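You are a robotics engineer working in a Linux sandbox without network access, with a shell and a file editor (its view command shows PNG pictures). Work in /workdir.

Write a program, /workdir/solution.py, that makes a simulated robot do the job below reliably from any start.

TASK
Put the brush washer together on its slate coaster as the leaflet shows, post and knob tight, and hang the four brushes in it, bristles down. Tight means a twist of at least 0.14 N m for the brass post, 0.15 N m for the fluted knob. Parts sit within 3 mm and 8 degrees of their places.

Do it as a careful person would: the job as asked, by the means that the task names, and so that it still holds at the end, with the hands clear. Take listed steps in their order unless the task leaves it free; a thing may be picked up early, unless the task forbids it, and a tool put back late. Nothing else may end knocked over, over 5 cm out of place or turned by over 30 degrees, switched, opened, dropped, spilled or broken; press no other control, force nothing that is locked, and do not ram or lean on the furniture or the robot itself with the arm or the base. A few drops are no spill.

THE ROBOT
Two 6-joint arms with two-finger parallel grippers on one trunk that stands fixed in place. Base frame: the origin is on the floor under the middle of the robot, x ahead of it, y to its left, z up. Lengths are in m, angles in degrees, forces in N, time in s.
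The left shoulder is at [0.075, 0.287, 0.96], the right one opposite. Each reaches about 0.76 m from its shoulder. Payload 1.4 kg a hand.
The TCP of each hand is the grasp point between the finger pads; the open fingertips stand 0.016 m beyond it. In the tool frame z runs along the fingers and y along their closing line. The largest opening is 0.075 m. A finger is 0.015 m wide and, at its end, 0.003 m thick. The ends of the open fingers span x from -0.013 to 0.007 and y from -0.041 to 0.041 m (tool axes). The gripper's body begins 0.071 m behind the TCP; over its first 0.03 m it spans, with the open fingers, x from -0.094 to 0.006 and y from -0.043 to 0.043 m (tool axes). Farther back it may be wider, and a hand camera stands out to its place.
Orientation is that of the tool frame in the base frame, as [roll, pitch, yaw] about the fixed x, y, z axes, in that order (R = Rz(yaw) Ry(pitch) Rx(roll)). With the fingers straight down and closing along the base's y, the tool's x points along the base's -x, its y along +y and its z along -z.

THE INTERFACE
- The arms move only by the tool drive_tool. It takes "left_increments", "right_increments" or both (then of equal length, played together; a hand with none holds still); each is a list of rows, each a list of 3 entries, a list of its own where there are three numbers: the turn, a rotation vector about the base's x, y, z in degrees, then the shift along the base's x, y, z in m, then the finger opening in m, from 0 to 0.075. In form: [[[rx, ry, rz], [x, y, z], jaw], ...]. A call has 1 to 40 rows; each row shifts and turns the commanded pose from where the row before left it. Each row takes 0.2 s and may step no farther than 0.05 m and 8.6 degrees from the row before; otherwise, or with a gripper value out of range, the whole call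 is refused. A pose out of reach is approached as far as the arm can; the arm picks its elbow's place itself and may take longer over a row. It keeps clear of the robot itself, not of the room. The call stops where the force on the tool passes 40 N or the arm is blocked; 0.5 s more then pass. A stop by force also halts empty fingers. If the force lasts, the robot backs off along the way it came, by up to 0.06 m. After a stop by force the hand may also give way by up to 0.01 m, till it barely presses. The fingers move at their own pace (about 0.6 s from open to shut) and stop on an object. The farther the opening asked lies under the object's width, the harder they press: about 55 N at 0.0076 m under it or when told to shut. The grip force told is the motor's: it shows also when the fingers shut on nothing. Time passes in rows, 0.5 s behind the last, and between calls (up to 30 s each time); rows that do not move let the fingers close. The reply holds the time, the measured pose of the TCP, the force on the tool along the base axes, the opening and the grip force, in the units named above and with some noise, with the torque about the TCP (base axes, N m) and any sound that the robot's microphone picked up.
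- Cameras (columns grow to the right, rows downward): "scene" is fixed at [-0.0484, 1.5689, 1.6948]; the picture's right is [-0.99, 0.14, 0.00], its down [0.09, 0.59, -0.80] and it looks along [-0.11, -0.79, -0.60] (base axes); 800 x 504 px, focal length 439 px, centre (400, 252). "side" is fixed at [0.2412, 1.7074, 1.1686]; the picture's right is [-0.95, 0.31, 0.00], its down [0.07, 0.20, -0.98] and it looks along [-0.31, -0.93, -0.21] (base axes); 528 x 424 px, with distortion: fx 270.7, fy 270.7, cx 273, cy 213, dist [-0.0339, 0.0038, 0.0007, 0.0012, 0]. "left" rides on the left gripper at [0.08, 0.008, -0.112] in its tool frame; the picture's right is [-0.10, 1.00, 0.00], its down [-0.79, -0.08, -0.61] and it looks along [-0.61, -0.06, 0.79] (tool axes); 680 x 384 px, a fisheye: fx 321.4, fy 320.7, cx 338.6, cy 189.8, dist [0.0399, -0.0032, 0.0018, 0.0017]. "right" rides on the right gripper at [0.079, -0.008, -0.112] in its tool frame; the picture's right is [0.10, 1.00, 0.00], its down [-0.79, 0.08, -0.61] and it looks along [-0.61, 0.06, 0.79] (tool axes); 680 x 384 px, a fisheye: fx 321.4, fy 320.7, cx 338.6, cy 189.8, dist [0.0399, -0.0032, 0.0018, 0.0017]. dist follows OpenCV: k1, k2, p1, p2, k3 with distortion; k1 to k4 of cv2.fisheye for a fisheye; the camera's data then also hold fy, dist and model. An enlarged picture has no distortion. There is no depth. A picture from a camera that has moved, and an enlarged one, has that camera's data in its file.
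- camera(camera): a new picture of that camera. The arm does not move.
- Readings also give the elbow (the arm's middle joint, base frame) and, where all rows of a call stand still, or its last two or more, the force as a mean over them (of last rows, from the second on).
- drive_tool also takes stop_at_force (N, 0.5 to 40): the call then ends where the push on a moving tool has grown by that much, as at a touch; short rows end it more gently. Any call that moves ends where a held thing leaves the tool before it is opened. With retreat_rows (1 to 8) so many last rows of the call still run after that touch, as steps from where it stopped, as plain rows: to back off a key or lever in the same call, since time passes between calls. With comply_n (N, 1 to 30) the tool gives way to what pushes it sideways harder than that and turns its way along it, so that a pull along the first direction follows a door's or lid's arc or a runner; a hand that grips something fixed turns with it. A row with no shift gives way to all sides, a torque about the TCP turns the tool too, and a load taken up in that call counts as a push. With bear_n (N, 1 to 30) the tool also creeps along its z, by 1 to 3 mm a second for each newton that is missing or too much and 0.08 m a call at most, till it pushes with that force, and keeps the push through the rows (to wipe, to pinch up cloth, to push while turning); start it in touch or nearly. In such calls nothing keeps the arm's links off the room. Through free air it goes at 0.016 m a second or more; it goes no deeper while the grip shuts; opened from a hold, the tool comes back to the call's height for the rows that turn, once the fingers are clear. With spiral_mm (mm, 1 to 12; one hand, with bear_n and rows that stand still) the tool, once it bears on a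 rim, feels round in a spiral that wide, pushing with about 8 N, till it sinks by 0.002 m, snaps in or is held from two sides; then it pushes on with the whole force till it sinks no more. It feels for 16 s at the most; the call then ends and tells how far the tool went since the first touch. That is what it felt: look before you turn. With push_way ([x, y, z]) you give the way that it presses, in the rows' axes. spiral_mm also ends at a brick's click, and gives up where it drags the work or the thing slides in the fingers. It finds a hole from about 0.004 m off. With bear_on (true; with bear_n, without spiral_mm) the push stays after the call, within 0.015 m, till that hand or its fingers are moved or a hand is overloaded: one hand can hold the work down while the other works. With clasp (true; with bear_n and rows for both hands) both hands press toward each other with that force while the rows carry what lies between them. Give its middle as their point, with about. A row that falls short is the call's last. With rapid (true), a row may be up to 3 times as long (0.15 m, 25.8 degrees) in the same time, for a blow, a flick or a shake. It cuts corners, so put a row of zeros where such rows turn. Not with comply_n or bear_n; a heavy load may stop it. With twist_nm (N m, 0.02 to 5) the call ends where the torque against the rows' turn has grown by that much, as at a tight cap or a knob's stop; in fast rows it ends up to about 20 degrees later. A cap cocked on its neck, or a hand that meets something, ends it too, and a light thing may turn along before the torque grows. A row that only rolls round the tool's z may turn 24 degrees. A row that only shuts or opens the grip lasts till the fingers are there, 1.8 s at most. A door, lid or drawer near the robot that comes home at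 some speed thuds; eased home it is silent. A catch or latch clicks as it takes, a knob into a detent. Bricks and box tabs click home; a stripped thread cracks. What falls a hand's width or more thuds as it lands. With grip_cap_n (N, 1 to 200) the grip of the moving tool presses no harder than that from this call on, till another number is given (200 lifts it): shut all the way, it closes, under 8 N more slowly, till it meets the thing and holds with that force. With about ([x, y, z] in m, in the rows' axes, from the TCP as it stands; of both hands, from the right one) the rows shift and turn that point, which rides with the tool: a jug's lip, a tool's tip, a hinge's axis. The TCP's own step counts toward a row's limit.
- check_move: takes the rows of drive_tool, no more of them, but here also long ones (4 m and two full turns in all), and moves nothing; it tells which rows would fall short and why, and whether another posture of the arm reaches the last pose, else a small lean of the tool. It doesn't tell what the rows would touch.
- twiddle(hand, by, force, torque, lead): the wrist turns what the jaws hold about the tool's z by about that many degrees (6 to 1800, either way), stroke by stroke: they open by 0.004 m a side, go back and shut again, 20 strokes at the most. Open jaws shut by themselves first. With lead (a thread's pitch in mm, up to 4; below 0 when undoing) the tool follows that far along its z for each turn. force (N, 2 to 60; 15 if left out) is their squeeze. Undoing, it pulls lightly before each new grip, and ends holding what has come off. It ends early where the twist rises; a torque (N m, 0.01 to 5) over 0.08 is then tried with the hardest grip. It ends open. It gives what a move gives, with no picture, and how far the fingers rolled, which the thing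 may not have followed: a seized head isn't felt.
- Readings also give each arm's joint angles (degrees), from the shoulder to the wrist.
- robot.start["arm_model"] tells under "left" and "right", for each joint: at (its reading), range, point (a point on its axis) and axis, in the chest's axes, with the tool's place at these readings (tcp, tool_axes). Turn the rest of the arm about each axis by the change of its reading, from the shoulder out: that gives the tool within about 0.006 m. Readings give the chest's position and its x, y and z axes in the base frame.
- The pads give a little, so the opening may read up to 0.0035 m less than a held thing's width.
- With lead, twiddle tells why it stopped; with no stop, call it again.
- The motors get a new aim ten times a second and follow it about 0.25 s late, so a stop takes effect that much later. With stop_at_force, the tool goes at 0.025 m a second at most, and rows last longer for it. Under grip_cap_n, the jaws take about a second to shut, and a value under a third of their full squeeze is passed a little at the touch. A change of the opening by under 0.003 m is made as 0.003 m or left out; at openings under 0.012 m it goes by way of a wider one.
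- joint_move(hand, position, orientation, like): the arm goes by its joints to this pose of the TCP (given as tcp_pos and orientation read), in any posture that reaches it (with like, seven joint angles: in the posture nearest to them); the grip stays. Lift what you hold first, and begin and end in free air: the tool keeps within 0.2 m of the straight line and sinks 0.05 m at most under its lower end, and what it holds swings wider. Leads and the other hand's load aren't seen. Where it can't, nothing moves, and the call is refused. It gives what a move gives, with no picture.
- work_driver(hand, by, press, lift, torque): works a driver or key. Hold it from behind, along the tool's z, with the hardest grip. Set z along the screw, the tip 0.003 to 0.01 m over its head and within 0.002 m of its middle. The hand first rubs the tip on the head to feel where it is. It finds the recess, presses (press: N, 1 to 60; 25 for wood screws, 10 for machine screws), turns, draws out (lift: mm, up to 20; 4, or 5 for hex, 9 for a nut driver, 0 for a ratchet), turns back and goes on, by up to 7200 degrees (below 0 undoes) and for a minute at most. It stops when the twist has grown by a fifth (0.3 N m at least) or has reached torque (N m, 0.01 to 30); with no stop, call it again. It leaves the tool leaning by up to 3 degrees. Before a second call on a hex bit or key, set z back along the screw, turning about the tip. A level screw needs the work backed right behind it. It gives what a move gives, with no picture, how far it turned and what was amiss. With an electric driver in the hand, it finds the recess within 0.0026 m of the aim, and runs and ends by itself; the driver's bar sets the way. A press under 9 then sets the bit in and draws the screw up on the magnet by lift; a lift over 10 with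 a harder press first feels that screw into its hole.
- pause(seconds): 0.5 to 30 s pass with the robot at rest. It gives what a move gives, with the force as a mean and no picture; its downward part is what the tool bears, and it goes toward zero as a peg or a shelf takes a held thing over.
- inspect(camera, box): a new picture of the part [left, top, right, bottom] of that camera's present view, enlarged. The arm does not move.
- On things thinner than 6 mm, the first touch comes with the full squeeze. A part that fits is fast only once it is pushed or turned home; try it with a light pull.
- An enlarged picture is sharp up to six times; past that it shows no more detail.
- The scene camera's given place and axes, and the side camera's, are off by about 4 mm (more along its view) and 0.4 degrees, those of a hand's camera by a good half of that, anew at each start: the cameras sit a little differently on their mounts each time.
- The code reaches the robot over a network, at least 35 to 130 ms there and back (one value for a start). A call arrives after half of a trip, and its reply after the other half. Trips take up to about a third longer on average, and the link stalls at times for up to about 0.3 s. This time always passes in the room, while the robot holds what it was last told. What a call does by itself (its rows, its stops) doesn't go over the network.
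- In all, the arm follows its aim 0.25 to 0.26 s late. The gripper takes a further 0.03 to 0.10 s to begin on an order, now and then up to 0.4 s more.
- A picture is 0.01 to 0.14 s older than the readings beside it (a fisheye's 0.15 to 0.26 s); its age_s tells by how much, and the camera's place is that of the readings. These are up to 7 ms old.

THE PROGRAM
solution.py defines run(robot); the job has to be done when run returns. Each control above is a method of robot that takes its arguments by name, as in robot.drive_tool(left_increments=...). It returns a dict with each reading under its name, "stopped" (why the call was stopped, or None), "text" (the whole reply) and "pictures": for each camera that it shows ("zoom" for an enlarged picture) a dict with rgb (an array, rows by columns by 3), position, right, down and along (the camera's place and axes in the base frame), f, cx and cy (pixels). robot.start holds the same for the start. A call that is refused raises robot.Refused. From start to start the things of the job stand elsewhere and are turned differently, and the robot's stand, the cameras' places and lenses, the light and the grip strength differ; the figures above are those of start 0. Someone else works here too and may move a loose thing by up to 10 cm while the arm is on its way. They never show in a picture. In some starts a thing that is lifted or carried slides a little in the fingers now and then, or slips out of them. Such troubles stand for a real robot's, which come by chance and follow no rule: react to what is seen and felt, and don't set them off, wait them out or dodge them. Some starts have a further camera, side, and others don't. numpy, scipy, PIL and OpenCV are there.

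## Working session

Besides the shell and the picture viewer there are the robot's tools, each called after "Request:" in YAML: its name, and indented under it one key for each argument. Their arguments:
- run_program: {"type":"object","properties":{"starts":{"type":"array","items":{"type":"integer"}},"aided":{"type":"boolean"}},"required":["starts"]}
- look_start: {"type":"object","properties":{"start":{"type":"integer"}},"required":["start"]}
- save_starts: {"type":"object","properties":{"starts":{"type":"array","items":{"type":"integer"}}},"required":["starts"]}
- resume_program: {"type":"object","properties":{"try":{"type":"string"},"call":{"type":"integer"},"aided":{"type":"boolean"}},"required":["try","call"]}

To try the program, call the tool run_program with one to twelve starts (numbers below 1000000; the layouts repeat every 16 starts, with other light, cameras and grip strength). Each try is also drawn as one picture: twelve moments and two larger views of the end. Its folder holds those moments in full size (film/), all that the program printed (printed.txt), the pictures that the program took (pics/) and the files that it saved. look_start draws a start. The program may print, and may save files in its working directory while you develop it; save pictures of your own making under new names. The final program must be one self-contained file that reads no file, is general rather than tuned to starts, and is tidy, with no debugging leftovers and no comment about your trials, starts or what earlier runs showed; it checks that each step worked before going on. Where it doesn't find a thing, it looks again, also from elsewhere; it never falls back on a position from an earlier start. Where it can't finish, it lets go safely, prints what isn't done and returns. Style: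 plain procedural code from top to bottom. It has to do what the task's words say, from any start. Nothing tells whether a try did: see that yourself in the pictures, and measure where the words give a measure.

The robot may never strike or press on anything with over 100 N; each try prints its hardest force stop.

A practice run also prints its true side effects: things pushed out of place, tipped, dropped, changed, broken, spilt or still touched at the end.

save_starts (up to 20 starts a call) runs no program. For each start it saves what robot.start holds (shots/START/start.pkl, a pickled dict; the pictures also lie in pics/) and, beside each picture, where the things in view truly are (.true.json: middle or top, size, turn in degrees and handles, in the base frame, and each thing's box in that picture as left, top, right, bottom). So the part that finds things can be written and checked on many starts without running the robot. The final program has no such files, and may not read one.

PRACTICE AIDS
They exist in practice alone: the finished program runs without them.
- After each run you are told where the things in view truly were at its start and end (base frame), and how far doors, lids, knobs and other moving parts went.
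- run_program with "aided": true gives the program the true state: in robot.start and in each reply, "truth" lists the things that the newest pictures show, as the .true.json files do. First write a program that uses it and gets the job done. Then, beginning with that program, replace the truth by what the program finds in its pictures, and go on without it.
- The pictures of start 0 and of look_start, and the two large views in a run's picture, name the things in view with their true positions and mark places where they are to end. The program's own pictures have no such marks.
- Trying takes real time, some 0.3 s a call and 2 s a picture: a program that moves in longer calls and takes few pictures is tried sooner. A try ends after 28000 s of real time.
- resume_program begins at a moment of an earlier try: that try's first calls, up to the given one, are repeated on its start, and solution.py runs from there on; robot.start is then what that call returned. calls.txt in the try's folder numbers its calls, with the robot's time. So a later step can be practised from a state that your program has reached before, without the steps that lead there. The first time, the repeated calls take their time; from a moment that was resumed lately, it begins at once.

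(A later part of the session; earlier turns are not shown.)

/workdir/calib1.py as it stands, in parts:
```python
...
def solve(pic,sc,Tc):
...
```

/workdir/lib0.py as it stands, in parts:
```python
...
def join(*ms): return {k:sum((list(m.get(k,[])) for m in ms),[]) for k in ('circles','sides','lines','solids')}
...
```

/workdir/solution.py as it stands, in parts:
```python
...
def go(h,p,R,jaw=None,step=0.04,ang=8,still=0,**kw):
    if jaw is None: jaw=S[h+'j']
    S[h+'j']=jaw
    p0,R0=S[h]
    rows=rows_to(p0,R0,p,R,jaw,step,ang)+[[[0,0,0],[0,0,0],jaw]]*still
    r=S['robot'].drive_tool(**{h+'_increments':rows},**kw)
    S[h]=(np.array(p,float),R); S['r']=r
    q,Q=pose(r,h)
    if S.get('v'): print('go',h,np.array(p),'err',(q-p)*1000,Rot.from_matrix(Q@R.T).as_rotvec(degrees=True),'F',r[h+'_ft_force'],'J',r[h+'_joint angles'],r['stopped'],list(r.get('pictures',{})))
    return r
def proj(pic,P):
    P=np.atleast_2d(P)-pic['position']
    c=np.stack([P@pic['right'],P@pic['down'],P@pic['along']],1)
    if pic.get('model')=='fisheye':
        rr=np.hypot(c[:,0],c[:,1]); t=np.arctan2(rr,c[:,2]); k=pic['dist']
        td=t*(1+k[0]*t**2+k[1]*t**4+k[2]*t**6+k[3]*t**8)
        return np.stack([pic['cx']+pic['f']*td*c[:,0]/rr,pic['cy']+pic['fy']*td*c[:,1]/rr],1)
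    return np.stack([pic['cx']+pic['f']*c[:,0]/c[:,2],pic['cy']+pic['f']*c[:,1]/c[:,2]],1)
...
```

```bash
cd /workdir; mkdir -p src; cat > src/10_geometry.py <<'E'
"""Puts the brush washer together on its coaster and hangs the four brushes in it.

The hand cameras measure every part by fitting its outline.  One Kalman filter holds the poses of the
parts together with the errors of both arms and cameras, so each picture also calibrates the robot.
Lengths are in metres and angles in degrees, but for the part drawings, which are in millimetres.
"""
import itertools

import cv2
import numpy as np
from scipy.spatial import ConvexHull

MM = 0.001
TABLE = 0.74
UP = np.array([0.0, 0.0, 1.0])
SIDE = {"left": 1, "right": -1}
OTHER = {"left": "right", "right": "left"}
S = {}


class Trouble(Exception):
    """A step could not be done."""


# ---------------------------------------------------------------- geometry

def vec(*values):
    return np.array(values, float)


def norm(v):
    return float(np.linalg.norm(v))


def unit(v):
    return np.asarray(v) / (norm(v) + 1e-12)


def skew(v):
    return np.array([[0, -v[2], v[1]], [v[2], 0, -v[0]], [-v[1], v[0], 0]])


def rot(v):
    return cv2.Rodrigues(np.asarray(v, float))[0]


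def rotvec(R):
    v = vec(R[2, 1] - R[1, 2], R[0, 2] - R[2, 0], R[1, 0] - R[0, 1]) / 2
    if np.trace(R) < 0:
        return cv2.Rodrigues(np.ascontiguousarray(R))[0].ravel()
    return unit(v) * np.arctan2(norm(v), (np.trace(R) - 1) / 2) if norm(v) > 1e-6 else v


def rx(a):
    return rot([np.radians(a), 0, 0])


def ry(a):
    return rot([0, np.radians(a), 0])


def rz(a):
    return rot([0, 0, np.radians(a)])


def frame(R=np.eye(3), p=(0, 0, 0)):
    T = np.eye(4)
    T[:3, :3], T[:3, 3] = R, p
    return T


def shift(x=0.0, y=0.0, z=0.0):
    return frame(p=(x, y, z))


def inv(T):
    return frame(T[:3, :3].T, -T[:3, :3].T @ T[:3, 3])


def apply(T, points):
    return np.asarray(points) @ T[:3, :3].T + T[:3, 3]


def expo(y):
    return frame(rot(y[:3]), y[3:])


def logo(T):
    return np.append(rotvec(T[:3, :3]), T[:3, 3])


def adjoint(T):
    A = np.zeros((6, 6))
    A[:3, :3] = A[3:, 3:] = T[:3, :3]
    A[3:, :3] = skew(T[:3, 3]) @ T[:3, :3]
    return A


def turn_about(point, R):
    return frame(R, point - R @ point)


def swing(a, b):
    """The shortest turn that takes direction a to direction b."""
    axis = np.cross(a, b)
    return rot(unit(axis) * np.arctan2(norm(axis), np.dot(a, b)))


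def angle(a, b):
    return float(np.degrees(np.arctan2(norm(np.cross(a, b)), np.dot(a, b))))


def heading(v):
    return float(np.degrees(np.arctan2(v[1], v[0])))


def wrap(a, period=360):
    return (a + period / 2) % period - period / 2


def between(A, B, t):
    R = rot(t * rotvec(B[:3, :3] @ A[:3, :3].T)) @ A[:3, :3]
    return frame(R, A[:3, 3] + t * (B[:3, 3] - A[:3, 3]))


def spread(degrees, millimetres):
    """Standard deviations of a pose, from one number or three for its turn and for its place."""
    return np.append(np.radians(degrees) * np.ones(3), np.asarray(millimetres) * MM * np.ones(3))


# ---------------------------------------------------------------- the arm

DOWN = np.diag([-1.0, 1.0, -1.0])
LOW = vec(-148, -88, 2, -88, 2, -118)
HIGH = vec(173, 118, 175, 88, 178, 118)
UPPER_ARM, FOREARM, WRIST_DROP, HAND = 0.264, vec(0.245, 0, 0.06), 0.074, vec(0.044, 0, 0.1663)
FOREARM_RISE = heading(FOREARM[[0, 2]])


def arm_base(hand):
    return vec(0.06, 0.3 * SIDE[hand], 0.96)


def azimuth(hand, point):
    return heading(point - arm_base(hand))


def attitude(yaw, tilt):
    """Fingers down, then tipped forward by tilt and turned to point along yaw."""
    return rz(yaw) @ ry(-tilt) @ DOWN


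def chain(hand, q):
    """A point and the axis of each joint, and the pose of the tool."""
    side = SIDE[hand]
    R1 = rz(-side * q[0])
    R2, R3, R4 = R1 @ ry(q[1]), R1 @ ry(q[1] + q[2] - 90), R1 @ ry(q[1] + q[2] + q[3] - 180)
    R5 = R4 @ rx(side * (q[4] - 90))
    R6 = R5 @ rz(side * q[5]) @ DOWN
    shoulder = arm_base(hand) + 0.02 * R1[:, 0]
    elbow = shoulder + UPPER_ARM * R2[:, 2]
    wrist = elbow + R3 @ FOREARM
    centre = wrist - WRIST_DROP * R4[:, 2]
    points = np.array([arm_base(hand), shoulder, elbow, wrist, centre, centre])
    axes = np.array([-side * UP, R1[:, 1], R1[:, 1], R1[:, 1], side * R4[:, 0], side * R5[:, 2]])
    return points, axes, frame(R6, centre + R6 @ HAND)


def joints(hand, T):
    """The joint angles for a pose of the tool; out of reach, those of the stretched arm."""
    side = SIDE[hand]
    centre = apply(T, -HAND) - arm_base(hand)
    back = rz(-heading(centre))
    M = back @ T[:3, :3] @ DOWN
    pitch, lean, roll = np.degrees([np.arctan2(M[0, 2], M[2, 2]), np.arcsin(np.clip(-M[1, 2], -1, 1)),
                                    np.arctan2(M[1, 0], M[1, 1])])
    wrist = back @ centre + WRIST_DROP * ry(pitch)[:, 2] - vec(0.02, 0, 0)
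    fore = norm(FOREARM)
    bend = np.arccos(np.clip((wrist @ wrist - UPPER_ARM ** 2 - fore ** 2) / (2 * UPPER_ARM * fore), -1, 1))
    q2 = np.degrees(np.arctan2(wrist[0], wrist[2])
                    - np.arctan2(fore * np.sin(bend), UPPER_ARM + fore * np.cos(bend)))
    q3 = np.degrees(bend) + FOREARM_RISE
    return vec(-side * heading(centre), q2, q3, pitch + 180 - q2 - q3, 90 + side * lean, side * roll)


def slack(hand, T):
    """How many degrees the arm keeps from its joint limits and from awkward postures at this pose."""
    q = joints(hand, T)
    return min((q - LOW).min(), (HIGH - q).min(), q[2] - FOREARM_RISE - 14, 162 - q[2], 72 - abs(q[4] - 90),
               q[1] + 45)


def weight_torques(points, axes, T):
    """Roughly what each joint bears of the arm's weight, in N m."""
    centres = np.array([(points[1] + points[2]) / 2, (points[2] + points[3]) / 2, points[3], points[4],
                        apply(T, vec(-0.039, 0, -0.086))])
    masses = vec(1.47, 0.98, 0.46, 0.35, 0.7)
    torques = np.zeros(6)
    for j in range(1, 6):
        lever = masses[j - 1:] @ (centres[j - 1:] - points[j])
        torques[j] = 9.81 * (lever[0] * axes[j][1] - lever[1] * axes[j][0])
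    return torques
E
cat > src/20_filter.py <<'E'


# ---------------------------------------------------------------- what is known of arms and things

OFFSET, PLAY, SAG, GAIN, BASE, FLANGE = (slice(i, i + 6) for i in range(0, 36, 6))
PLAY_SPREAD = np.radians([0.17, 0.1, 0.1, 0.15, 0.25, 0.25])
ARM_SPREAD = np.concatenate([np.radians([0.8, 0.7, 0.8, 2.5, 2.2, 2.0]), PLAY_SPREAD,
                             np.radians([0, 0.08, 0.25, 0.6, 0.8, 0]), np.radians(np.full(6, 0.35)),
                             spread([0.4, 1.0, 0.4], [10, 8, 5]), spread(0.8, 2)])
MID_POSTURE, MID_TORQUE = vec(0, 30, 90, 50, 90, 0), vec(0, 9, 5.4, 0.5, 0, 0)
THINGS = {}


def new_states(sigma):
    n = len(S["x"])
    S["x"] = np.append(S["x"], np.zeros(len(sigma)))
    S["P"] = np.pad(S["P"], (0, len(sigma)))
    S["P"][n:, n:] = np.diag(sigma ** 2)
    return slice(n, n + len(sigma))


def true_tool(hand, read):
    """Where the tool truly is when it reads so, and how that depends on the arm's states."""
    x = S["x"][S[hand]["states"]]
    q = joints(hand, read)
    points, axes, nominal = chain(hand, q)
    load, bend = weight_torques(points, axes, nominal) - MID_TORQUE, np.radians(q - MID_POSTURE)
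    points, axes, T = chain(hand, q + np.degrees(x[OFFSET] + x[PLAY] + x[SAG] * load + x[GAIN] * bend))
    base = frame(p=arm_base(hand))
    mounting = base @ expo(x[BASE]) @ inv(base)
    T = mounting @ T @ inv(nominal) @ read @ expo(x[FLANGE])
    screws = adjoint(mounting) @ np.hstack([axes, np.cross(points, axes)]).T
    return T, np.hstack([screws, screws, screws * load, screws * bend, adjoint(base), adjoint(T)])


def reading_for(hand, T):
    """What the tool reads when it truly is at T."""
    read = T
    for _ in range(4):
        read = read @ inv(true_tool(hand, read)[0]) @ T
    return read


def pose_and_slopes(name):
    J = np.zeros((6, len(S["x"])))
    if name is None:
        return np.eye(4), J
    if name in SIDE:
        T, J[:, S[name]["states"]] = true_tool(name, S[name]["read"])
        return T, J
    thing = THINGS[name]
    T, J = pose_and_slopes(thing["on"])
    T = T @ thing["at"] @ expo(S["x"][thing["states"]])
    J[:, thing["states"]] += adjoint(T)
    return T, J


def pose(name):
    return pose_and_slopes(name)[0]


def put(name, on, at, sigma):
    """Forgets where a thing was and takes it to sit at a pose on another (None: the room)."""
    if name not in THINGS:
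        THINGS[name] = {"states": new_states(sigma)}
    k = THINGS[name]["states"]
    THINGS[name].update(on=on, at=at)
    S["x"][k] = S["P"][k, :] = S["P"][:, k] = 0
    S["P"][k, k] = np.diag(sigma ** 2)


def attach(name, on):
    """From now on the thing moves with another; what is known of its pose is kept."""
    (T, J), (carrier, carrier_slopes) = pose_and_slopes(name), pose_and_slopes(on)
    k = THINGS[name]["states"]
    F = np.eye(len(S["x"]))
    F[k] = adjoint(inv(T)) @ (J - carrier_slopes)
    S["P"] = F @ S["P"] @ F.T
    S["x"][k] = 0
    THINGS[name].update(on=on, at=inv(carrier) @ T)


def loosen(name, sigma, about=None):
    """Allows for the thing having moved, by sigma in its own axes or in those of the pose about."""
    k = THINGS[name]["states"]
    A = np.eye(6) if about is None else adjoint(inv(pose(name)) @ about)
    S["P"][k, k] += (A * sigma ** 2) @ A.T


def relative(names, viewer):
    """The poses of things in a viewer's frame and their slopes, each in the thing's own axes."""
    V, viewer_slopes = pose_and_slopes(viewer)
    both = [pose_and_slopes(name) for name in names]
    return [inv(V) @ T for T, _ in both], np.vstack([adjoint(inv(T)) @ (J - viewer_slopes) for T, J in both])


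def fuse(names, viewer, measured, floor, left):
    """Takes in relative poses that were fitted under the filter's own prior, widened by floor."""
    before = S["x"].copy()
    for _ in range(3):
        expected, G = relative(names, viewer)
        prior = G @ S["P"] @ G.T + floor
        gain = np.linalg.solve(prior, G @ S["P"]).T
        miss = np.concatenate([logo(inv(a) @ b) for a, b in zip(expected, measured)])
        S["x"] = before + gain @ (miss + G @ (S["x"] - before))
    P = S["P"] - gain @ (prior - left) @ gain.T
    S["P"] = (P + P.T) / 2


def note_reading(hand, read):
    """A joint that moves may take up its play anew, and the model holds less well far from where it was."""
    arm = S[hand]
    moved = abs(joints(hand, read) - joints(hand, arm["read"]))
    kept = np.exp(-np.maximum(moved - 0.05, 0) / 1.5 - moved.max() / 15)
    k = np.arange(len(S["x"]))[arm["states"]]
    play = k[PLAY]
    S["x"][play] *= kept
    S["P"][play, :] *= kept[:, None]
    S["P"][:, play] *= kept
    S["P"][play, play] += PLAY_SPREAD ** 2 * (1 - kept ** 2)
    S["P"][k, k] += (ARM_SPREAD * 0.03) ** 2 * min(moved.max() / 60, 1)
    arm["read"] = read
E
cat > src/30_shapes.py <<'E'


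# ---------------------------------------------------------------- drawings of the parts (mm)

def turned(profile, tubes, x=0, y=0, smooth=()):
    """A turned part: the corners (radius, height) of its profile, and tubes (inner, outer, foot, top) as its body."""
    return {"circles": [(x, y, r, z) for i, (r, z) in enumerate(profile) if i not in smooth],
            "cones": [(x, y, *a, *b) for a, b in zip(profile, profile[1:]) if b[1] > a[1]],
            "tubes": [(x, y, *tube) for tube in tubes], "lines": []}


def joined(*shapes):
    return {key: [item for shape in shapes for item in shape.get(key, [])]
            for key in ("circles", "cones", "tubes", "lines")}


def stud(foot, top):
    return turned([(4, foot), (4, top - 10.7), (4, top - 1.6), (3, top)], [(0, 4, foot, top - 1.6), (0, 3, foot, top)])


def hexagon(radius, foot, top):
    corners = [(radius * np.cos(a), radius * np.sin(a)) for a in np.radians(np.arange(7) * 60)]
    return {"lines": [((*a, top), (*b, top)) for a, b in zip(corners, corners[1:])]
            + [((*a, foot), (*b, foot)) for a, b in zip(corners, corners[1:])]
            + [((*a, foot), (*a, top)) for a in corners[:6]], "tubes": [(0, 0, 0, radius * 0.93, foot, top)]}


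RINGS = [(28, 0), (0, 28), (-28, 0), (0, -28)]
SHAPES = {
    "coaster": turned([(68, 1), (68, 16), (66, 23), (49, 23), (47, 16)],
                      [(0, 68, 0, 16), (49, 66, 0, 23)]),
    "pot": joined(turned([(46, 1.8), (46, 56), (43, 56), (43, 4)], [(43, 46, 0, 56), (0, 46, 0, 4)]), stud(4, 55)),
    "sieve": turned([(40.5, 0), (40.5, 9), (9, 9), (9, 40), (4.5, 40)], [(0, 40.5, 0, 9), (4.5, 9, 0, 40)]),
    "post": joined(hexagon(9.24, 0, 52), stud(52, 85)),
    "block": {"circles": [(0, 0, 11, 24)], "cones": [], "lines": [], "tubes": [(0, 0, 11, 25, 0, 24)]},
    "holder": joined(turned([(11, 0), (11, 22), (4.5, 22)], [(4.5, 11, 0, 22)], smooth=[0]),
                     *[turned([(10.5, 0), (10.5, 10), (6, 10)], [(5.5, 10.5, 0, 10)], x, y) for x, y in RINGS],
                     {"tubes": [(x * 0.52, y * 0.52, 0, 5, 0, 9) for x, y in RINGS]}),
    "knob": turned([(13, 0), (13, 13), (12, 17)], [(0, 13, 0, 13), (0, 12, 0, 17)]),
    "brush": turned([(0.5, 0), (3.65, 12), (3.8, 22.5), (4.55, 53), (4.55, 76), (6.4, 76), (6.4, 115), (4, 166)],
                    [(0, 3.7, 12, 53), (0, 4.55, 53, 76), (0, 6.4, 76, 115), (0, 5, 115, 140), (0, 4, 140, 170)],
                    smooth=[0, 1, 6, 7]),
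}
FINGER_CORNERS = np.array([[5.3, 2.7, 15.8], [5.7, 7.5, -12], [5.7, 20, -42], [4.7, 0.2, 15.9], [-6.7, 0.1, 15.1],
                           [-25.1, 0.4, -7.7], [-53.6, 2.7, -38]])
FINGER_EDGES = [(0, 1), (1, 2), (3, 4), (4, 5), (5, 6), (0, 3)]
FINGER_BLOCKS = [[(x, y, z) for z, back, thick in levels for x in (6.8, back) for y in (-0.7, thick)]
                 for levels in (((17, -7.5, 3.6), (-12, -31, 8.5)), ((-12, -31, 8.5), (-42, -61, 22)),
                                ((-42, -61, 22), (-72, -96, 26)))]
BODY_BLOCKS = [list(itertools.product((-95, 7), (-45, 45), (-84, -58))),
               list(itertools.product((-76, -12), (-32, 32), (-200, -84)))]
FINGER_FACES = [np.unique(ConvexHull(block).equations.round(6), axis=0) for block in FINGER_BLOCKS]
BODY_FACES = [np.unique(ConvexHull(block).equations.round(6), axis=0) for block in BODY_BLOCKS]


def kind(name):
    return name.split()[0]


def shape_of(name):
    if kind(name) == "fingers":
        half = S[THINGS[name]["on"]]["width"] / MM / 2
        return joined({"lines": [tuple((FINGER_CORNERS[i] + [0, half, 0]) * [1, side, 1] for i in edge)
                                 for side in (1, -1) for edge in FINGER_EDGES]})
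    return SHAPES[kind(name)]


def outline(shape, eye, step):
    """Points and tangents along the edges of a shape and along its sides as seen from eye."""
    points, tangents, lines = [], [], list(shape["lines"])
    for x, y, r, z in shape["circles"]:
        a = np.linspace(0, 2 * np.pi, int(max(8, 2 * np.pi * r / step)), endpoint=False)
        points.append(np.stack([x + r * np.cos(a), y + r * np.sin(a), z + 0 * a], 1))
        tangents.append(np.stack([-np.sin(a), np.cos(a), 0 * a], 1))
    for x, y, r0, z0, r1, z1 in shape["cones"]:
        cosine = (r0 + (r1 - r0) / (z1 - z0) * (eye[2] - z0)) / (np.hypot(eye[0] - x, eye[1] - y) + 1e-9)
        if abs(cosine) < 1:
            for a in np.arctan2(eye[1] - y, eye[0] - x) + np.arccos(cosine) * vec(-1, 1):
                lines.append([(x + r * np.cos(a), y + r * np.sin(a), z) for r, z in ((r0, z0), (r1, z1))])
    for a, b in lines:
        way = np.subtract(b, a)
        count = int(max(1, norm(way) / step))
        points.append(a + np.outer((np.arange(count) + 0.5) / count, way))
        tangents.append(np.tile(unit(way), (count, 1)))
    return np.concatenate(points), np.concatenate(tangents)


def behind_tubes(tubes, points, eye, shrink):
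    ray = eye - points
    rise = np.where(abs(ray[:, 2]) < 1e-9, 1e-9, ray[:, 2])
    flat = ray[:, 0] ** 2 + ray[:, 1] ** 2 + 1e-9
    hidden = np.zeros(len(points), bool)
    for x, y, inner, outer, foot, top in tubes:
        ends = (foot + shrink - points[:, 2]) / rise, (top - shrink - points[:, 2]) / rise
        px, py = points[:, 0] - x, points[:, 1] - y
        nearest = -(px * ray[:, 0] + py * ray[:, 1]) / flat
        miss = (px * px + py * py) / flat - nearest ** 2
        half = np.sqrt(np.maximum((outer - shrink) ** 2 / flat - miss, 0))
        enter = np.maximum(np.maximum(np.minimum(*ends), 0), nearest - half)
        leave = np.minimum(np.minimum(np.maximum(*ends), 1), nearest + half)
        half = np.sqrt(np.maximum((inner + shrink) ** 2 / flat - miss, 0)) if inner else -1
        hidden |= (leave > enter) & ((enter < nearest - half) | (leave > nearest + half))
    return hidden


def behind_block(faces, points, eye):
    height, slope = points @ faces[:, :3].T + faces[:, 3], (eye - points) @ faces[:, :3].T + 1e-12
    enter = np.where(slope < 0, -height / slope, 0).max(1)
    leave = np.where(slope > 0, -height / slope, 1).min(1)
    return np.minimum(leave, 1) > np.maximum(enter, 0)


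def behind_hand(points, eye, width):
    """Which points a hand hides; all in its tool frame, in mm."""
    hidden = np.zeros(len(points), bool)
    for faces in BODY_FACES:
        hidden |= behind_block(faces, points, eye)
    for side, faces in itertools.product((1, -1), FINGER_FACES):
        hidden |= behind_block(faces, *(v * [1, side, 1] - [0, width / 2, 0] for v in (points, eye)))
    return hidden


def visible_outline(name, scene, step):
    """The part of a thing's outline that nothing hides; scene holds all poses in the camera's frame."""
    Z, shape = scene[name], shape_of(name)
    eye = inv(Z)[:3, 3] / MM
    points, tangents = outline(shape, eye, step)
    if kind(name) == "fingers":
        inner = abs(points[:, 1]) < abs(points[:, 1]).min() + 3
        shown = ~inner | (points[:, 2] > 15.5) | ((points[:, 1] - eye[1]) * np.sign(points[:, 1]) > 3)
        return points[shown] * MM, tangents[shown]
    shown = ~behind_tubes(shape["tubes"], points, eye, 0.35)
    points, tangents = points[shown], tangents[shown]
    for other, Y in scene.items():
        if other != name and len(points):
            local = apply(inv(Y) @ Z, points * MM) / MM, inv(Y)[:3, 3] / MM
            if kind(other) == "fingers":
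                shown = ~behind_hand(*local, S[THINGS[other]["on"]]["width"] / MM)
            else:
                shown = ~behind_tubes(shape_of(other)["tubes"], *local, 0.2)
            points, tangents = points[shown], tangents[shown]
    return points * MM, tangents
E
cat > src/40_vision.py <<'E'


# ---------------------------------------------------------------- measuring in pictures

def pixels(pic, points):
    """Where points of the camera's frame fall in its picture."""
    if pic.get("model") == "fisheye":
        r = np.hypot(points[..., 0], points[..., 1]) + 1e-12
        t, k = np.arctan2(r, points[..., 2]), pic["dist"]
        scale = t * np.polyval([k[3], k[2], k[1], k[0], 1], t * t) / r
    else:
        scale = 1 / np.maximum(points[..., 2], 1e-3)
    return np.stack([pic["cx"] - 0.5 + pic["f"] * scale * points[..., 0],
                     pic["cy"] - 0.5 + pic.get("fy", pic["f"]) * scale * points[..., 1]], -1)


def inside(pic, u, border=4):
    return ((u > border) & (u < vec(*pic["rgb"].shape[1::-1]) - 1 - border)).all(-1)


def sample(image, u, how=cv2.INTER_LINEAR):
    u = u.astype(np.float32)
    return cv2.remap(image, u[..., 0], u[..., 1], how)


def prepared(pic):
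    """Adds the picture's log brightness, its grain, and a field that tells which way its edges run."""
    pic = dict(pic)
    pic["log"] = cv2.GaussianBlur(np.log(pic["rgb"].astype(np.float32) + 20), (0, 0), 0.9)
    gx, gy = cv2.Sobel(pic["log"], -1, 1, 0) / 8, cv2.Sobel(pic["log"], -1, 0, 1) / 8
    xx, xy, yy = (gx * gx).sum(2), (gx * gy).sum(2), (gy * gy).sum(2)
    pic["grain"] = max(0.004, float(np.sqrt(np.median(xx + yy))))
    pic["field"] = np.dstack([xx - yy, 2 * xy]) / (xx + yy + (3 * pic["grain"]) ** 2)[..., None]
    return pic


def projected(pic, Z, points, tangents):
    """Pixels and normals of the outline points in the picture, and their slopes by the thing's pose."""
    seen = apply(Z, points)
    u = pixels(pic, seen)
    keep = inside(pic, u) & (seen[:, 2] > 0.01)
    seen, u, points, tangents = seen[keep], u[keep], points[keep], tangents[keep]
    D = np.stack([(pixels(pic, seen + 1e-5 * Z[:3, i]) - u) / 1e-5 for i in range(3)], -1)
    along = np.einsum("nij,nj->ni", D, tangents)
    normals = along[:, ::-1] * [-1, 1] / (np.linalg.norm(along, axis=1, keepdims=True) + 1e-9)
    return u, normals, np.concatenate([np.cross(points[:, None], D), D], -1)


def edge_votes(field, u, normals):
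    v = sample(field, u)
    return v[..., 0] * (normals[:, 0] ** 2 - normals[:, 1] ** 2) + v[..., 1] * 2 * normals[:, 0] * normals[:, 1]


def nearest_edges(pic, u, normals, reach):
    """How far along each normal the likeliest edge lies, and how far it can be trusted."""
    steps = np.arange(-np.ceil(reach) - 2, np.ceil(reach) + 2.01, 0.5)
    along = normals[:, ::-1] * [1, -1]
    strips = [sample(pic["log"], (u + side * along)[:, None] + steps[:, None] * normals[:, None], cv2.INTER_CUBIC)
              for side in (-1.5, 0, 1.5)]
    profile = sum(strips) / 3
    slope, steps = np.linalg.norm(profile[:, 2:] - profile[:, :-2], axis=2), steps[2:-2]
    a, b, c = slope[:, :-2], slope[:, 1:-1], slope[:, 2:]
    merit = ((b >= a) & (b > c)) * b / (b + 6 * pic["grain"]) * np.exp(-(steps / reach) ** 2)
    pick = np.arange(len(u)), merit.argmax(1)
    a, b, c = a[pick], b[pick], c[pick]
    trust = (merit[pick] > 0) * b ** 4 / (b ** 4 + (1.8 * pic["grain"]) ** 4)
    return (steps[pick[1]] + 0.25 * (a - c) / np.minimum(a - 2 * b + c, -1e-9)) * (trust > 0), trust


def rough_fit(pic, u, normals, slopes, prior):
    """Searches the few ways in which the outline may lie far off; gives the step and what stays open."""
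    values, vectors = np.linalg.eigh(prior)
    root = vectors * np.sqrt(np.maximum(values, 0))
    _, size, ways = np.linalg.svd(np.einsum("ni,nij->nj", normals, slopes) @ root / np.sqrt(len(u)), False)
    count = min(3, int((size > 1.2).sum()))
    if count == 0:
        return np.zeros(6), 0.0
    few = slice(None, None, len(u) // 250 + 1)
    ways, step = root @ ways[:count].T, max(1.0, (np.prod(7 * size[:count]) / 12000) ** (1 / count))
    best, span = np.zeros(count), 3.5 * size[:count]
    for _ in range(2):
        axes = [np.arange(-np.ceil(s / step), np.ceil(s / step) + 1) * step / k for s, k in zip(span, size)]
        grid = best + np.stack(np.meshgrid(*axes), -1).reshape(-1, count)
        moved = u[few] + np.einsum("nij,gj->gni", slopes[few] @ ways, grid)
        votes = edge_votes(cv2.GaussianBlur(pic["field"], (0, 0), 0.9 * step), moved, normals[few]).mean(1)
        best = grid[(votes * np.exp(-0.02 * (grid ** 2).sum(1))).argmax()]
        span, step = np.full(count, 2 * step), max(1.0, step / 2.5)
    return ways @ best, step + (size[count] if count < len(size) else 0)


def fit(pic, names, scene, prior):
    """Fits the outlines of things together; gives their poses, what doubt is left, and how well each matches."""
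    scene, start = dict(scene), [scene[name] for name in names]
    blocks = [slice(6 * i, 6 * i + 6) for i in range(len(names))]
    y, doubt, reach = np.zeros(len(prior)), prior, 0.0
    zoom = pic["f"] / 321

    def place():
        for name, Z, k in zip(names, start, blocks):
            scene[name] = Z @ expo(y[k])

    def outline_in_picture(name):
        step = norm(scene[name][:3, 3]) / MM / pic["f"] * (2 + 0.6 * zoom)
        return visible_outline(name, scene, step)

    for name, k in zip(names, blocks):
        u, normals, slopes = projected(pic, scene[name], *outline_in_picture(name))
        if len(u) > 15:
            step, vague = rough_fit(pic, u, normals, slopes, doubt[k, k])
            A = np.einsum("ni,nij->nj", normals, slopes) / np.sqrt(len(u)) / 2
            gain = doubt[:, k] @ np.linalg.inv(np.eye(6) + A.T @ A @ doubt[k, k]) @ A.T @ A
            y = y + doubt[:, k] @ np.linalg.solve(doubt[k, k], step)
            doubt, reach = doubt - gain @ doubt[k], max(reach, vague)
            place()
    last = 1.2 + 0.15 * zoom
    first = min(12, last + 1 + 1.5 * reach)
    for turn, reach in enumerate(np.append(np.geomspace(first, last, 7), [last, last])):
        if turn % 4 == 0:
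            outlines = [outline_in_picture(name) for name in names]
        rows, match = [], {}
        for name, k, line in zip(names, blocks, outlines):
            u, normals, slopes = projected(pic, scene[name], *line)
            off, trust = nearest_edges(pic, u, normals, reach) if len(u) else (np.zeros(0), np.zeros(0))
            A = np.zeros((len(u), len(y)))
            A[:, k] = np.einsum("ni,nij->nj", normals, slopes)
            rows.append((A, off, trust))
            good = trust * (abs(off) < 0.6 * last)
            match[name] = (float(good.sum() / max(len(u), 1)), len(u))
            pic.setdefault("dev", {})[name] = (u, good)  # dev
        A, off, trust = (np.concatenate(column) for column in zip(*rows))
        step = np.zeros(len(y))
        for _ in range(4):
            weight = trust / (1 + ((off - A @ step) / (0.35 * reach)) ** 2) / (0.6 + 0.15 * zoom) ** 2
            H = A.T @ (A * weight[:, None])
            doubt = prior @ np.linalg.inv(np.eye(len(y)) + H @ prior)
            step = doubt @ (A.T @ (weight * off) + H @ y) - y
        y = y + step
        place()
    return [scene[name] for name in names], doubt, match, float(y @ np.linalg.solve(prior, y))


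def scene_from(hand):
    view = inv(pose("camera " + hand))
    return {name: view @ pose(name) for name in THINGS if kind(name) != "camera" and not THINGS[name].get("lost")}


def drawing_error(Z):
    """What a fit may be off by however sharp the picture: a little turn and shift, more along the view."""
    sight = inv(Z)[:3, 3]
    floor = np.diag(spread(0.06, 0.04) ** 2)
    floor[3:, 3:] += np.outer(sight, sight) * 0.002 ** 2
    return floor


def try_fit(hand, pic, names):
    expected, G = relative(names, "camera " + hand)
    floor = np.zeros((len(G), len(G)))
    for i, Z in enumerate(expected):
        floor[6 * i:6 * i + 6, 6 * i:6 * i + 6] = drawing_error(Z)
    measured, doubt, match, surprise = fit(pic, names, scene_from(hand), G @ S["P"] @ G.T + floor)
    return {"poses": measured, "floor": floor, "doubt": doubt, "match": match, "surprise": surprise}


def measure(hand, pic, names, least=0.45):
    """Updates the filter with those of the things that the picture shows where they may be; gives their names."""
    while names:
        result = try_fit(hand, pic, names)
        match = result["match"]
        show(hand, pic, names, result)  # dev
        worst = min(names, key=lambda name: match[name][0] * (match[name][1] > 25))
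        if match[worst][0] >= least and match[worst][1] > 25:
            fuse(names, "camera " + hand, result["poses"], result["floor"], result["doubt"])
            break
        names = [name for name in names if name != worst]
    return names


def camera_pose(pic):
    u, _, vt = np.linalg.svd(np.stack([pic["right"], pic["down"], pic["along"]], 1))
    return frame(u @ vt, pic["position"])


def take_picture(hand, points=None):
    """The hand camera's whole view, or an enlarged part of it around some points of the room."""
    if points is None:
        pic = S["robot"].camera(camera=hand)["pictures"][hand]
    else:
        u = pixels(S[hand]["lens"], apply(inv(pose("camera " + hand)), points))
        low, high = np.clip(u.min(0), 0, [680, 384]), np.clip(u.max(0), 0, [680, 384])
        size = int(np.clip((high - low).max() + 14, 114, 380))
        corner = np.clip((low + high - size) / 2, 0, vec(680, 384) - size).astype(int)
        pic = S["robot"].inspect(camera=hand, box=[int(v) for v in (*corner, *(corner + size))])["pictures"]["zoom"]
    note_reading(hand, camera_pose(pic) @ inv(S[hand]["mount"]))
    return prepared(pic)


def extent(name, margin=0.0):
    """Points that enclose a thing."""
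    shape = shape_of(name)
    a = np.radians(np.arange(0, 360, 45))
    points = [(x + (r + margin) * np.cos(t), y + (r + margin) * np.sin(t), z)
              for x, y, _, r, foot, top in shape["tubes"] for z in (foot - margin, top + margin) for t in a]
    return apply(pose(name), np.array(points) * MM)


def look(hand, names, frame_on=None, margin=4):
    """Measures things in one enlarged picture that is framed on the first of them, or on given points."""
    return measure(hand, take_picture(hand, extent(names[0], margin) if frame_on is None else frame_on), names)
E
cat > src/50_motion.py <<'E'


# ---------------------------------------------------------------- moving

def take_reply(reply):
    S["reply"] = reply
    for hand in SIDE:
        roll, pitch, yaw = reply[hand + "_orientation"]
        note_reading(hand, frame(rz(yaw) @ ry(pitch) @ rx(roll), reply[hand + "_tcp_pos"]))
        S[hand]["width"] = max(0.0, reply[hand + "_gripper_width"])
    return reply


def rows_through(start, poses, jaw, step=0.04, turn=8.0):
    rows = []
    for A, B in zip([start] + poses, poses):
        spin, way = np.degrees(rotvec(B[:3, :3] @ A[:3, :3].T)), B[:3, 3] - A[:3, 3]
        count = int(max(1, np.ceil(norm(way) / step), np.ceil(norm(spin) / turn)))
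        rows += [[(spin / count).tolist(), (way / count).tolist(), float(jaw)]] * count
    return rows


def drive(hand, poses, jaw=None, rest=1, step=0.04, turn=8.0, **options):
    """Sends the commanded pose (as it reads) through poses."""
    arm = S[hand]
    arm["jaw"] = arm["jaw"] if jaw is None else jaw
    rows = rows_through(arm["aim"], poses, arm["jaw"], step, turn) + [[[0, 0, 0], [0, 0, 0], float(arm["jaw"])]] * rest
    arm["aim"] = poses[-1] if poses else arm["aim"]
    for first in range(0, len(rows), 40):
        reply = take_reply(S["robot"].drive_tool(**{hand + "_increments": rows[first:first + 40]}, **options))
        if reply["stopped"]:
            log("stopped", hand, reply["stopped"])  # dev
            arm["aim"] = arm["read"]
            break
    return reply


def begin(robot):
    S.clear()
    THINGS.clear()
    S.update(robot=robot, x=np.zeros(0), P=np.zeros((0, 0)))
    for hand, side in SIDE.items():
        start, pic = robot.start, robot.start["pictures"][hand]
        roll, pitch, yaw = start[hand + "_orientation"]
        read = frame(rz(yaw) @ ry(pitch) @ rx(roll), start[hand + "_tcp_pos"])
        S[hand] = {"states": new_states(ARM_SPREAD), "read": read, "aim": read, "jaw": 0.075, "holds": None,
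                   "lens": {key: value for key, value in pic.items() if key != "rgb"},
                   "mount": inv(read) @ camera_pose(pic)}
        along = unit([-0.609, -0.0597 * side, 0.791])
        down = unit(np.cross(along, [-0.0975 * side, 0.9952, 0]))
        mount = frame(np.stack([np.cross(down, along), down, along], 1), [0.0795, 0.0077 * side, -0.1121])
        put("camera " + hand, hand, mount, spread(0.2, [1.5, 1.5, 3.2]))
        put("fingers " + hand, hand, np.eye(4), np.zeros(6))
    take_reply(robot.start)
E
cat > src/90_dev.py <<'E'


import pickle, time
from PIL import Image
np.set_printoptions(precision=2, suppress=True, linewidth=220)
DEV = {"n": 0, "t0": time.time(), "file": None}


def log(*a):
    if DEV["file"] is None:
        DEV["file"] = open("log.txt", "w")
    print("[%4.0f|%4.0f]" % (S.get("reply", {}).get("clock", 0), time.time() - DEV["t0"]), *a, file=DEV["file"], flush=True)


def show(hand, pic, names, result):
    DEV["n"] += 1
    img = ((pic["rgb"] / 255.) ** 0.7 * 255).astype(np.uint8).copy()
    for name in names:
        u, good = pic["dev"][name]
        for p, g in zip(u, good):
            cv2.circle(img, tuple((p * 16).astype(int)), 11, (0, 255, 0) if g > .4 else (255, 0, 255), -1, cv2.LINE_AA, 4)
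    Image.fromarray(img[::-1, ::-1]).save("fit%03d.jpg" % DEV["n"], quality=88)
    exp = relative(names, "camera " + hand)[0]
    log("  fit%03d" % DEV["n"], hand, "x%.1f" % (pic["f"] / 321), "sur %.0f" % result["surprise"], " | ".join(
        "%s %.2f/%d d%.1fmm %.1fdeg" % (n, *result["match"][n], norm(a[:3, 3] - b[:3, 3]) / MM, angle(a[:3, 2], b[:3, 2]))
        for n, a, b in zip(names, exp, result["poses"])))


def truth(word, reply=None):
    return [t for t in (reply or S["robot"].start)["truth"] if word in t["name"]]


def put_truth():
    for name, word in (("coaster", "coaster"), ("pot", "pot"), ("sieve", "sieve"), ("holder", "holder"), ("knob", "knob"), ("post", "brass")):
        t = truth(word)[0]
        put(name, None, frame(rz(t["yaw"] + 30 * (name == "post")), t["centre"][:2] + [t["foot_top_z"][0]]),
            spread([1, 1, 3] if name == "post" else [.05, .05, 2 * (name == "holder")], [1, 1, .1]))
    put("block", "post", shift(z=-0.006), spread(0, 0))
    attach("block", None)
    for i, t in enumerate(truth("wash")):
        R = rz(t["yaw"] + 90) @ ry(90)
        put("brush %d" % i, None, frame(R, np.array(t["centre"]) - R[:, 2] * 0.085), spread([1, 1, 0], 1))
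E
cat > build.py <<'E'
import sys,glob,re
final=len(sys.argv)>1 and sys.argv[1]=='final'
out=''
files=sorted(glob.glob('src/[0-8]*.py'))
for f in files: out+=open(f).read()
if final:
    out=''.join(l for l in out.splitlines(True) if not l.rstrip().endswith('# dev'))
else:
    out+=open('src/90_dev.py').read()
    for f in sys.argv[1:]: out+='\n\n'+open(f).read()
open('solution.py','w').write(out)
if not final: open('lib.py','w').write(out)
compile(out,'solution.py','exec')
E
cat > dev/x1.py <<'E'
def view_pose(hand, point, R, dist, up=16):
    a = np.radians(37.6 - up)
    return frame(R, point - R @ (vec(-np.sin(a), 0, np.cos(a)) * dist + [0.0795, 0, -0.112]))
def run(robot):
    begin(robot); put_truth()
    h = "left"
    drive("right", [frame(attitude(0, 20), [0.25, -0.45, 1.0])])
    c = pose("pot")[:3, 3] + [0, 0, 0.03]
    T = view_pose(h, c, attitude(azimuth(h, c), 15), 0.24)
    drive(h, [T])
    pic = take_picture(h)
    measure(h, pic, ["fingers left"])
    measure(h, pic, ["pot", "coaster", "sieve", "holder"])
    measure(h, take_picture(h, apply(pose(h), [[0, .045, .01], [0, -.045, .01]])), ["fingers left"])
    c = pose("coaster")[:3, 3]
    c = pose("sieve")[:3, 3] + [0, 0, 0.02]
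    T = view_pose(h, c, attitude(azimuth(h, c), 20), 0.2, 12)
    drive(h, [T @ shift(z=-0.03), T])
    look(h, ["sieve"])
    out = []
    def rec(tag, pic=True):
        r = S["reply"]; e = dict(tag=tag, aim=S[h]["aim"], read=S[h]["read"], F=r[h + "_ft_force"], M=r[h + "_wrist_torque"], q=r[h + "_joint angles"], t=r["clock"])
        if pic:
            p = take_picture(h, extent("sieve", 4)); e["read2"] = S[h]["read"]
            loosen("sieve", spread(0.3, 1)); x, P = S["x"].copy(), S["P"].copy()
            res = try_fit(h, p, ["sieve"]); e["Z"] = res["poses"][0]; e["match"] = res["match"]
        out.append(e)
    rec("0")
    for ax in range(3):
        for d in [1.5] * 6 + [-1.5] * 10 + [1.5] * 4:
            drive(h, [frame(p=np.eye(3)[ax] * d * MM) @ S[h]["aim"]]); rec("ax%d" % ax)
    for k in range(4):
        drive(h, [], rest=10); rec("rest", False)
    for k in range(4):
        A = frame(p=np.random.default_rng(k).normal(size=3) * 4 * MM) @ T
        drive(h, [A]); rec("pre", False)
        q = joints(h, A)
        drive(h, [chain(h, q + s * vec(1, 1, -1, 1.5, 1.5, 1.5))[2] for s in (1, -.8, .65, -.5, .4, -.3, .2, -.1, 0)]); rec("dither")
    pickle.dump(dict(out=out, cam=inv(pose(h)) @ pose("camera left"), sieve=pose("sieve")), open("x.pkl", "wb"))
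E
python3 build.py dev/x1.py
```

```text
(no output)
```

Request:
run_program:
  starts: [4,12]
  aided: true

```text
start 4: the program ran to its end; ended at 111 s after 143 calls; force stops 0; side effects: none; picture: runs/007_start4/film.png
truly, at the start (base frame, m): slate coaster middle [0.385, 0.06, 0.751], turned -43.0 degrees; steel rinsing pot middle [0.331, 0.241, 0.768], turned 101.0 degrees; sieve plate middle [0.472, 0.268, 0.76], turned 76.0 degrees; brush holder middle [0.361, 0.384, 0.751], turned 165.0 degrees; wash brush middle [0.554, -0.111, 0.76], turned -92.0 degrees; wash brush middle [0.552, -0.154, 0.76], turned -92.0 degrees; wash brush middle [0.55, -0.198, 0.76], turned -92.0 degrees; wash brush middle [0.548, -0.242, 0.76], turned -92.0 degrees; brass post middle [0.522, 0.371, 0.788], turned -130.0 degrees; fluted knob middle [0.601, -0.001, 0.749], turned 171.0 degrees; post block middle [0.522, 0.371, 0.752], turned -130.0 degrees; brush rest middle [0.551, -0.176, 0.751], turned -2.0 degrees
truly, at the end (base frame, m): slate coaster middle [0.385, 0.06, 0.751], turned -43.0 degrees; steel rinsing pot middle [0.331, 0.241, 0.768], turned 101.0 degrees; sieve plate middle [0.472, 0.268, 0.76], turned 76.0 degrees; brush holder middle [0.361, 0.384, 0.751], turned 165.0 degrees; wash brush middle [0.554, -0.111, 0.76], turned -92.0 degrees; wash brush middle [0.552, -0.154, 0.76], turned -92.0 degrees; wash brush middle [0.55, -0.198, 0.76], turned -92.0 degrees; wash brush middle [0.548, -0.242, 0.76], turned -92.0 degrees; brass post middle [0.522, 0.371, 0.788], turned -130.0 degrees; fluted knob middle [0.601, -0.001, 0.749], turned 171.0 degrees; post block middle [0.522, 0.371, 0.752], turned -130.0 degrees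; leaflet middle [0.717, 0.271, 0.873], turned -91.0 degrees

start 12: the program ran to its end; ended at 114 s after 143 calls; force stops 0; side effects: none; picture: runs/007_start12/film.png
truly, at the start (base frame, m): slate coaster middle [0.455, -0.025, 0.751], turned 94.0 degrees; steel rinsing pot middle [0.358, 0.245, 0.768], turned -5.0 degrees; sieve plate middle [0.5, 0.206, 0.76], turned -160.0 degrees; brush holder middle [0.572, 0.521, 0.751], turned -167.0 degrees; wash brush middle [0.451, -0.188, 0.76], turned -83.0 degrees; wash brush middle [0.456, -0.232, 0.76], turned -83.0 degrees; wash brush middle [0.461, -0.275, 0.76], turned -83.0 degrees; wash brush middle [0.467, -0.319, 0.76], turned -83.0 degrees; brass post middle [0.42, 0.421, 0.788], turned -115.0 degrees; fluted knob middle [0.558, 0.062, 0.749], turned -175.0 degrees; brush rest middle [0.459, -0.253, 0.751], turned 7.0 degrees; post block middle [0.42, 0.421, 0.752], turned -115.0 degrees
truly, at the end (base frame, m): slate coaster middle [0.455, -0.025, 0.751], turned 94.0 degrees; steel rinsing pot middle [0.358, 0.245, 0.768], turned -5.0 degrees; sieve plate middle [0.5, 0.206, 0.76], turned -160.0 degrees; brush holder middle [0.572, 0.521, 0.751], turned -167.0 degrees; wash brush middle [0.451, -0.188, 0.76], turned -83.0 degrees; wash brush middle [0.456, -0.232, 0.76], turned -83.0 degrees; wash brush middle [0.461, -0.275, 0.76], turned -83.0 degrees; wash brush middle [0.467, -0.319, 0.76], turned -83.0 degrees; brass post middle [0.42, 0.421, 0.788], turned -115.0 degrees; fluted knob middle [0.558, 0.062, 0.749], turned -175.0 degrees; post block middle [0.42, 0.421, 0.752], turned -115.0 degrees; leaflet middle [0.735, 0.236, 0.873], turned -82.0 degrees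; brush rest middle [0.459, -0.253, 0.751], turned 7.0 degrees
```

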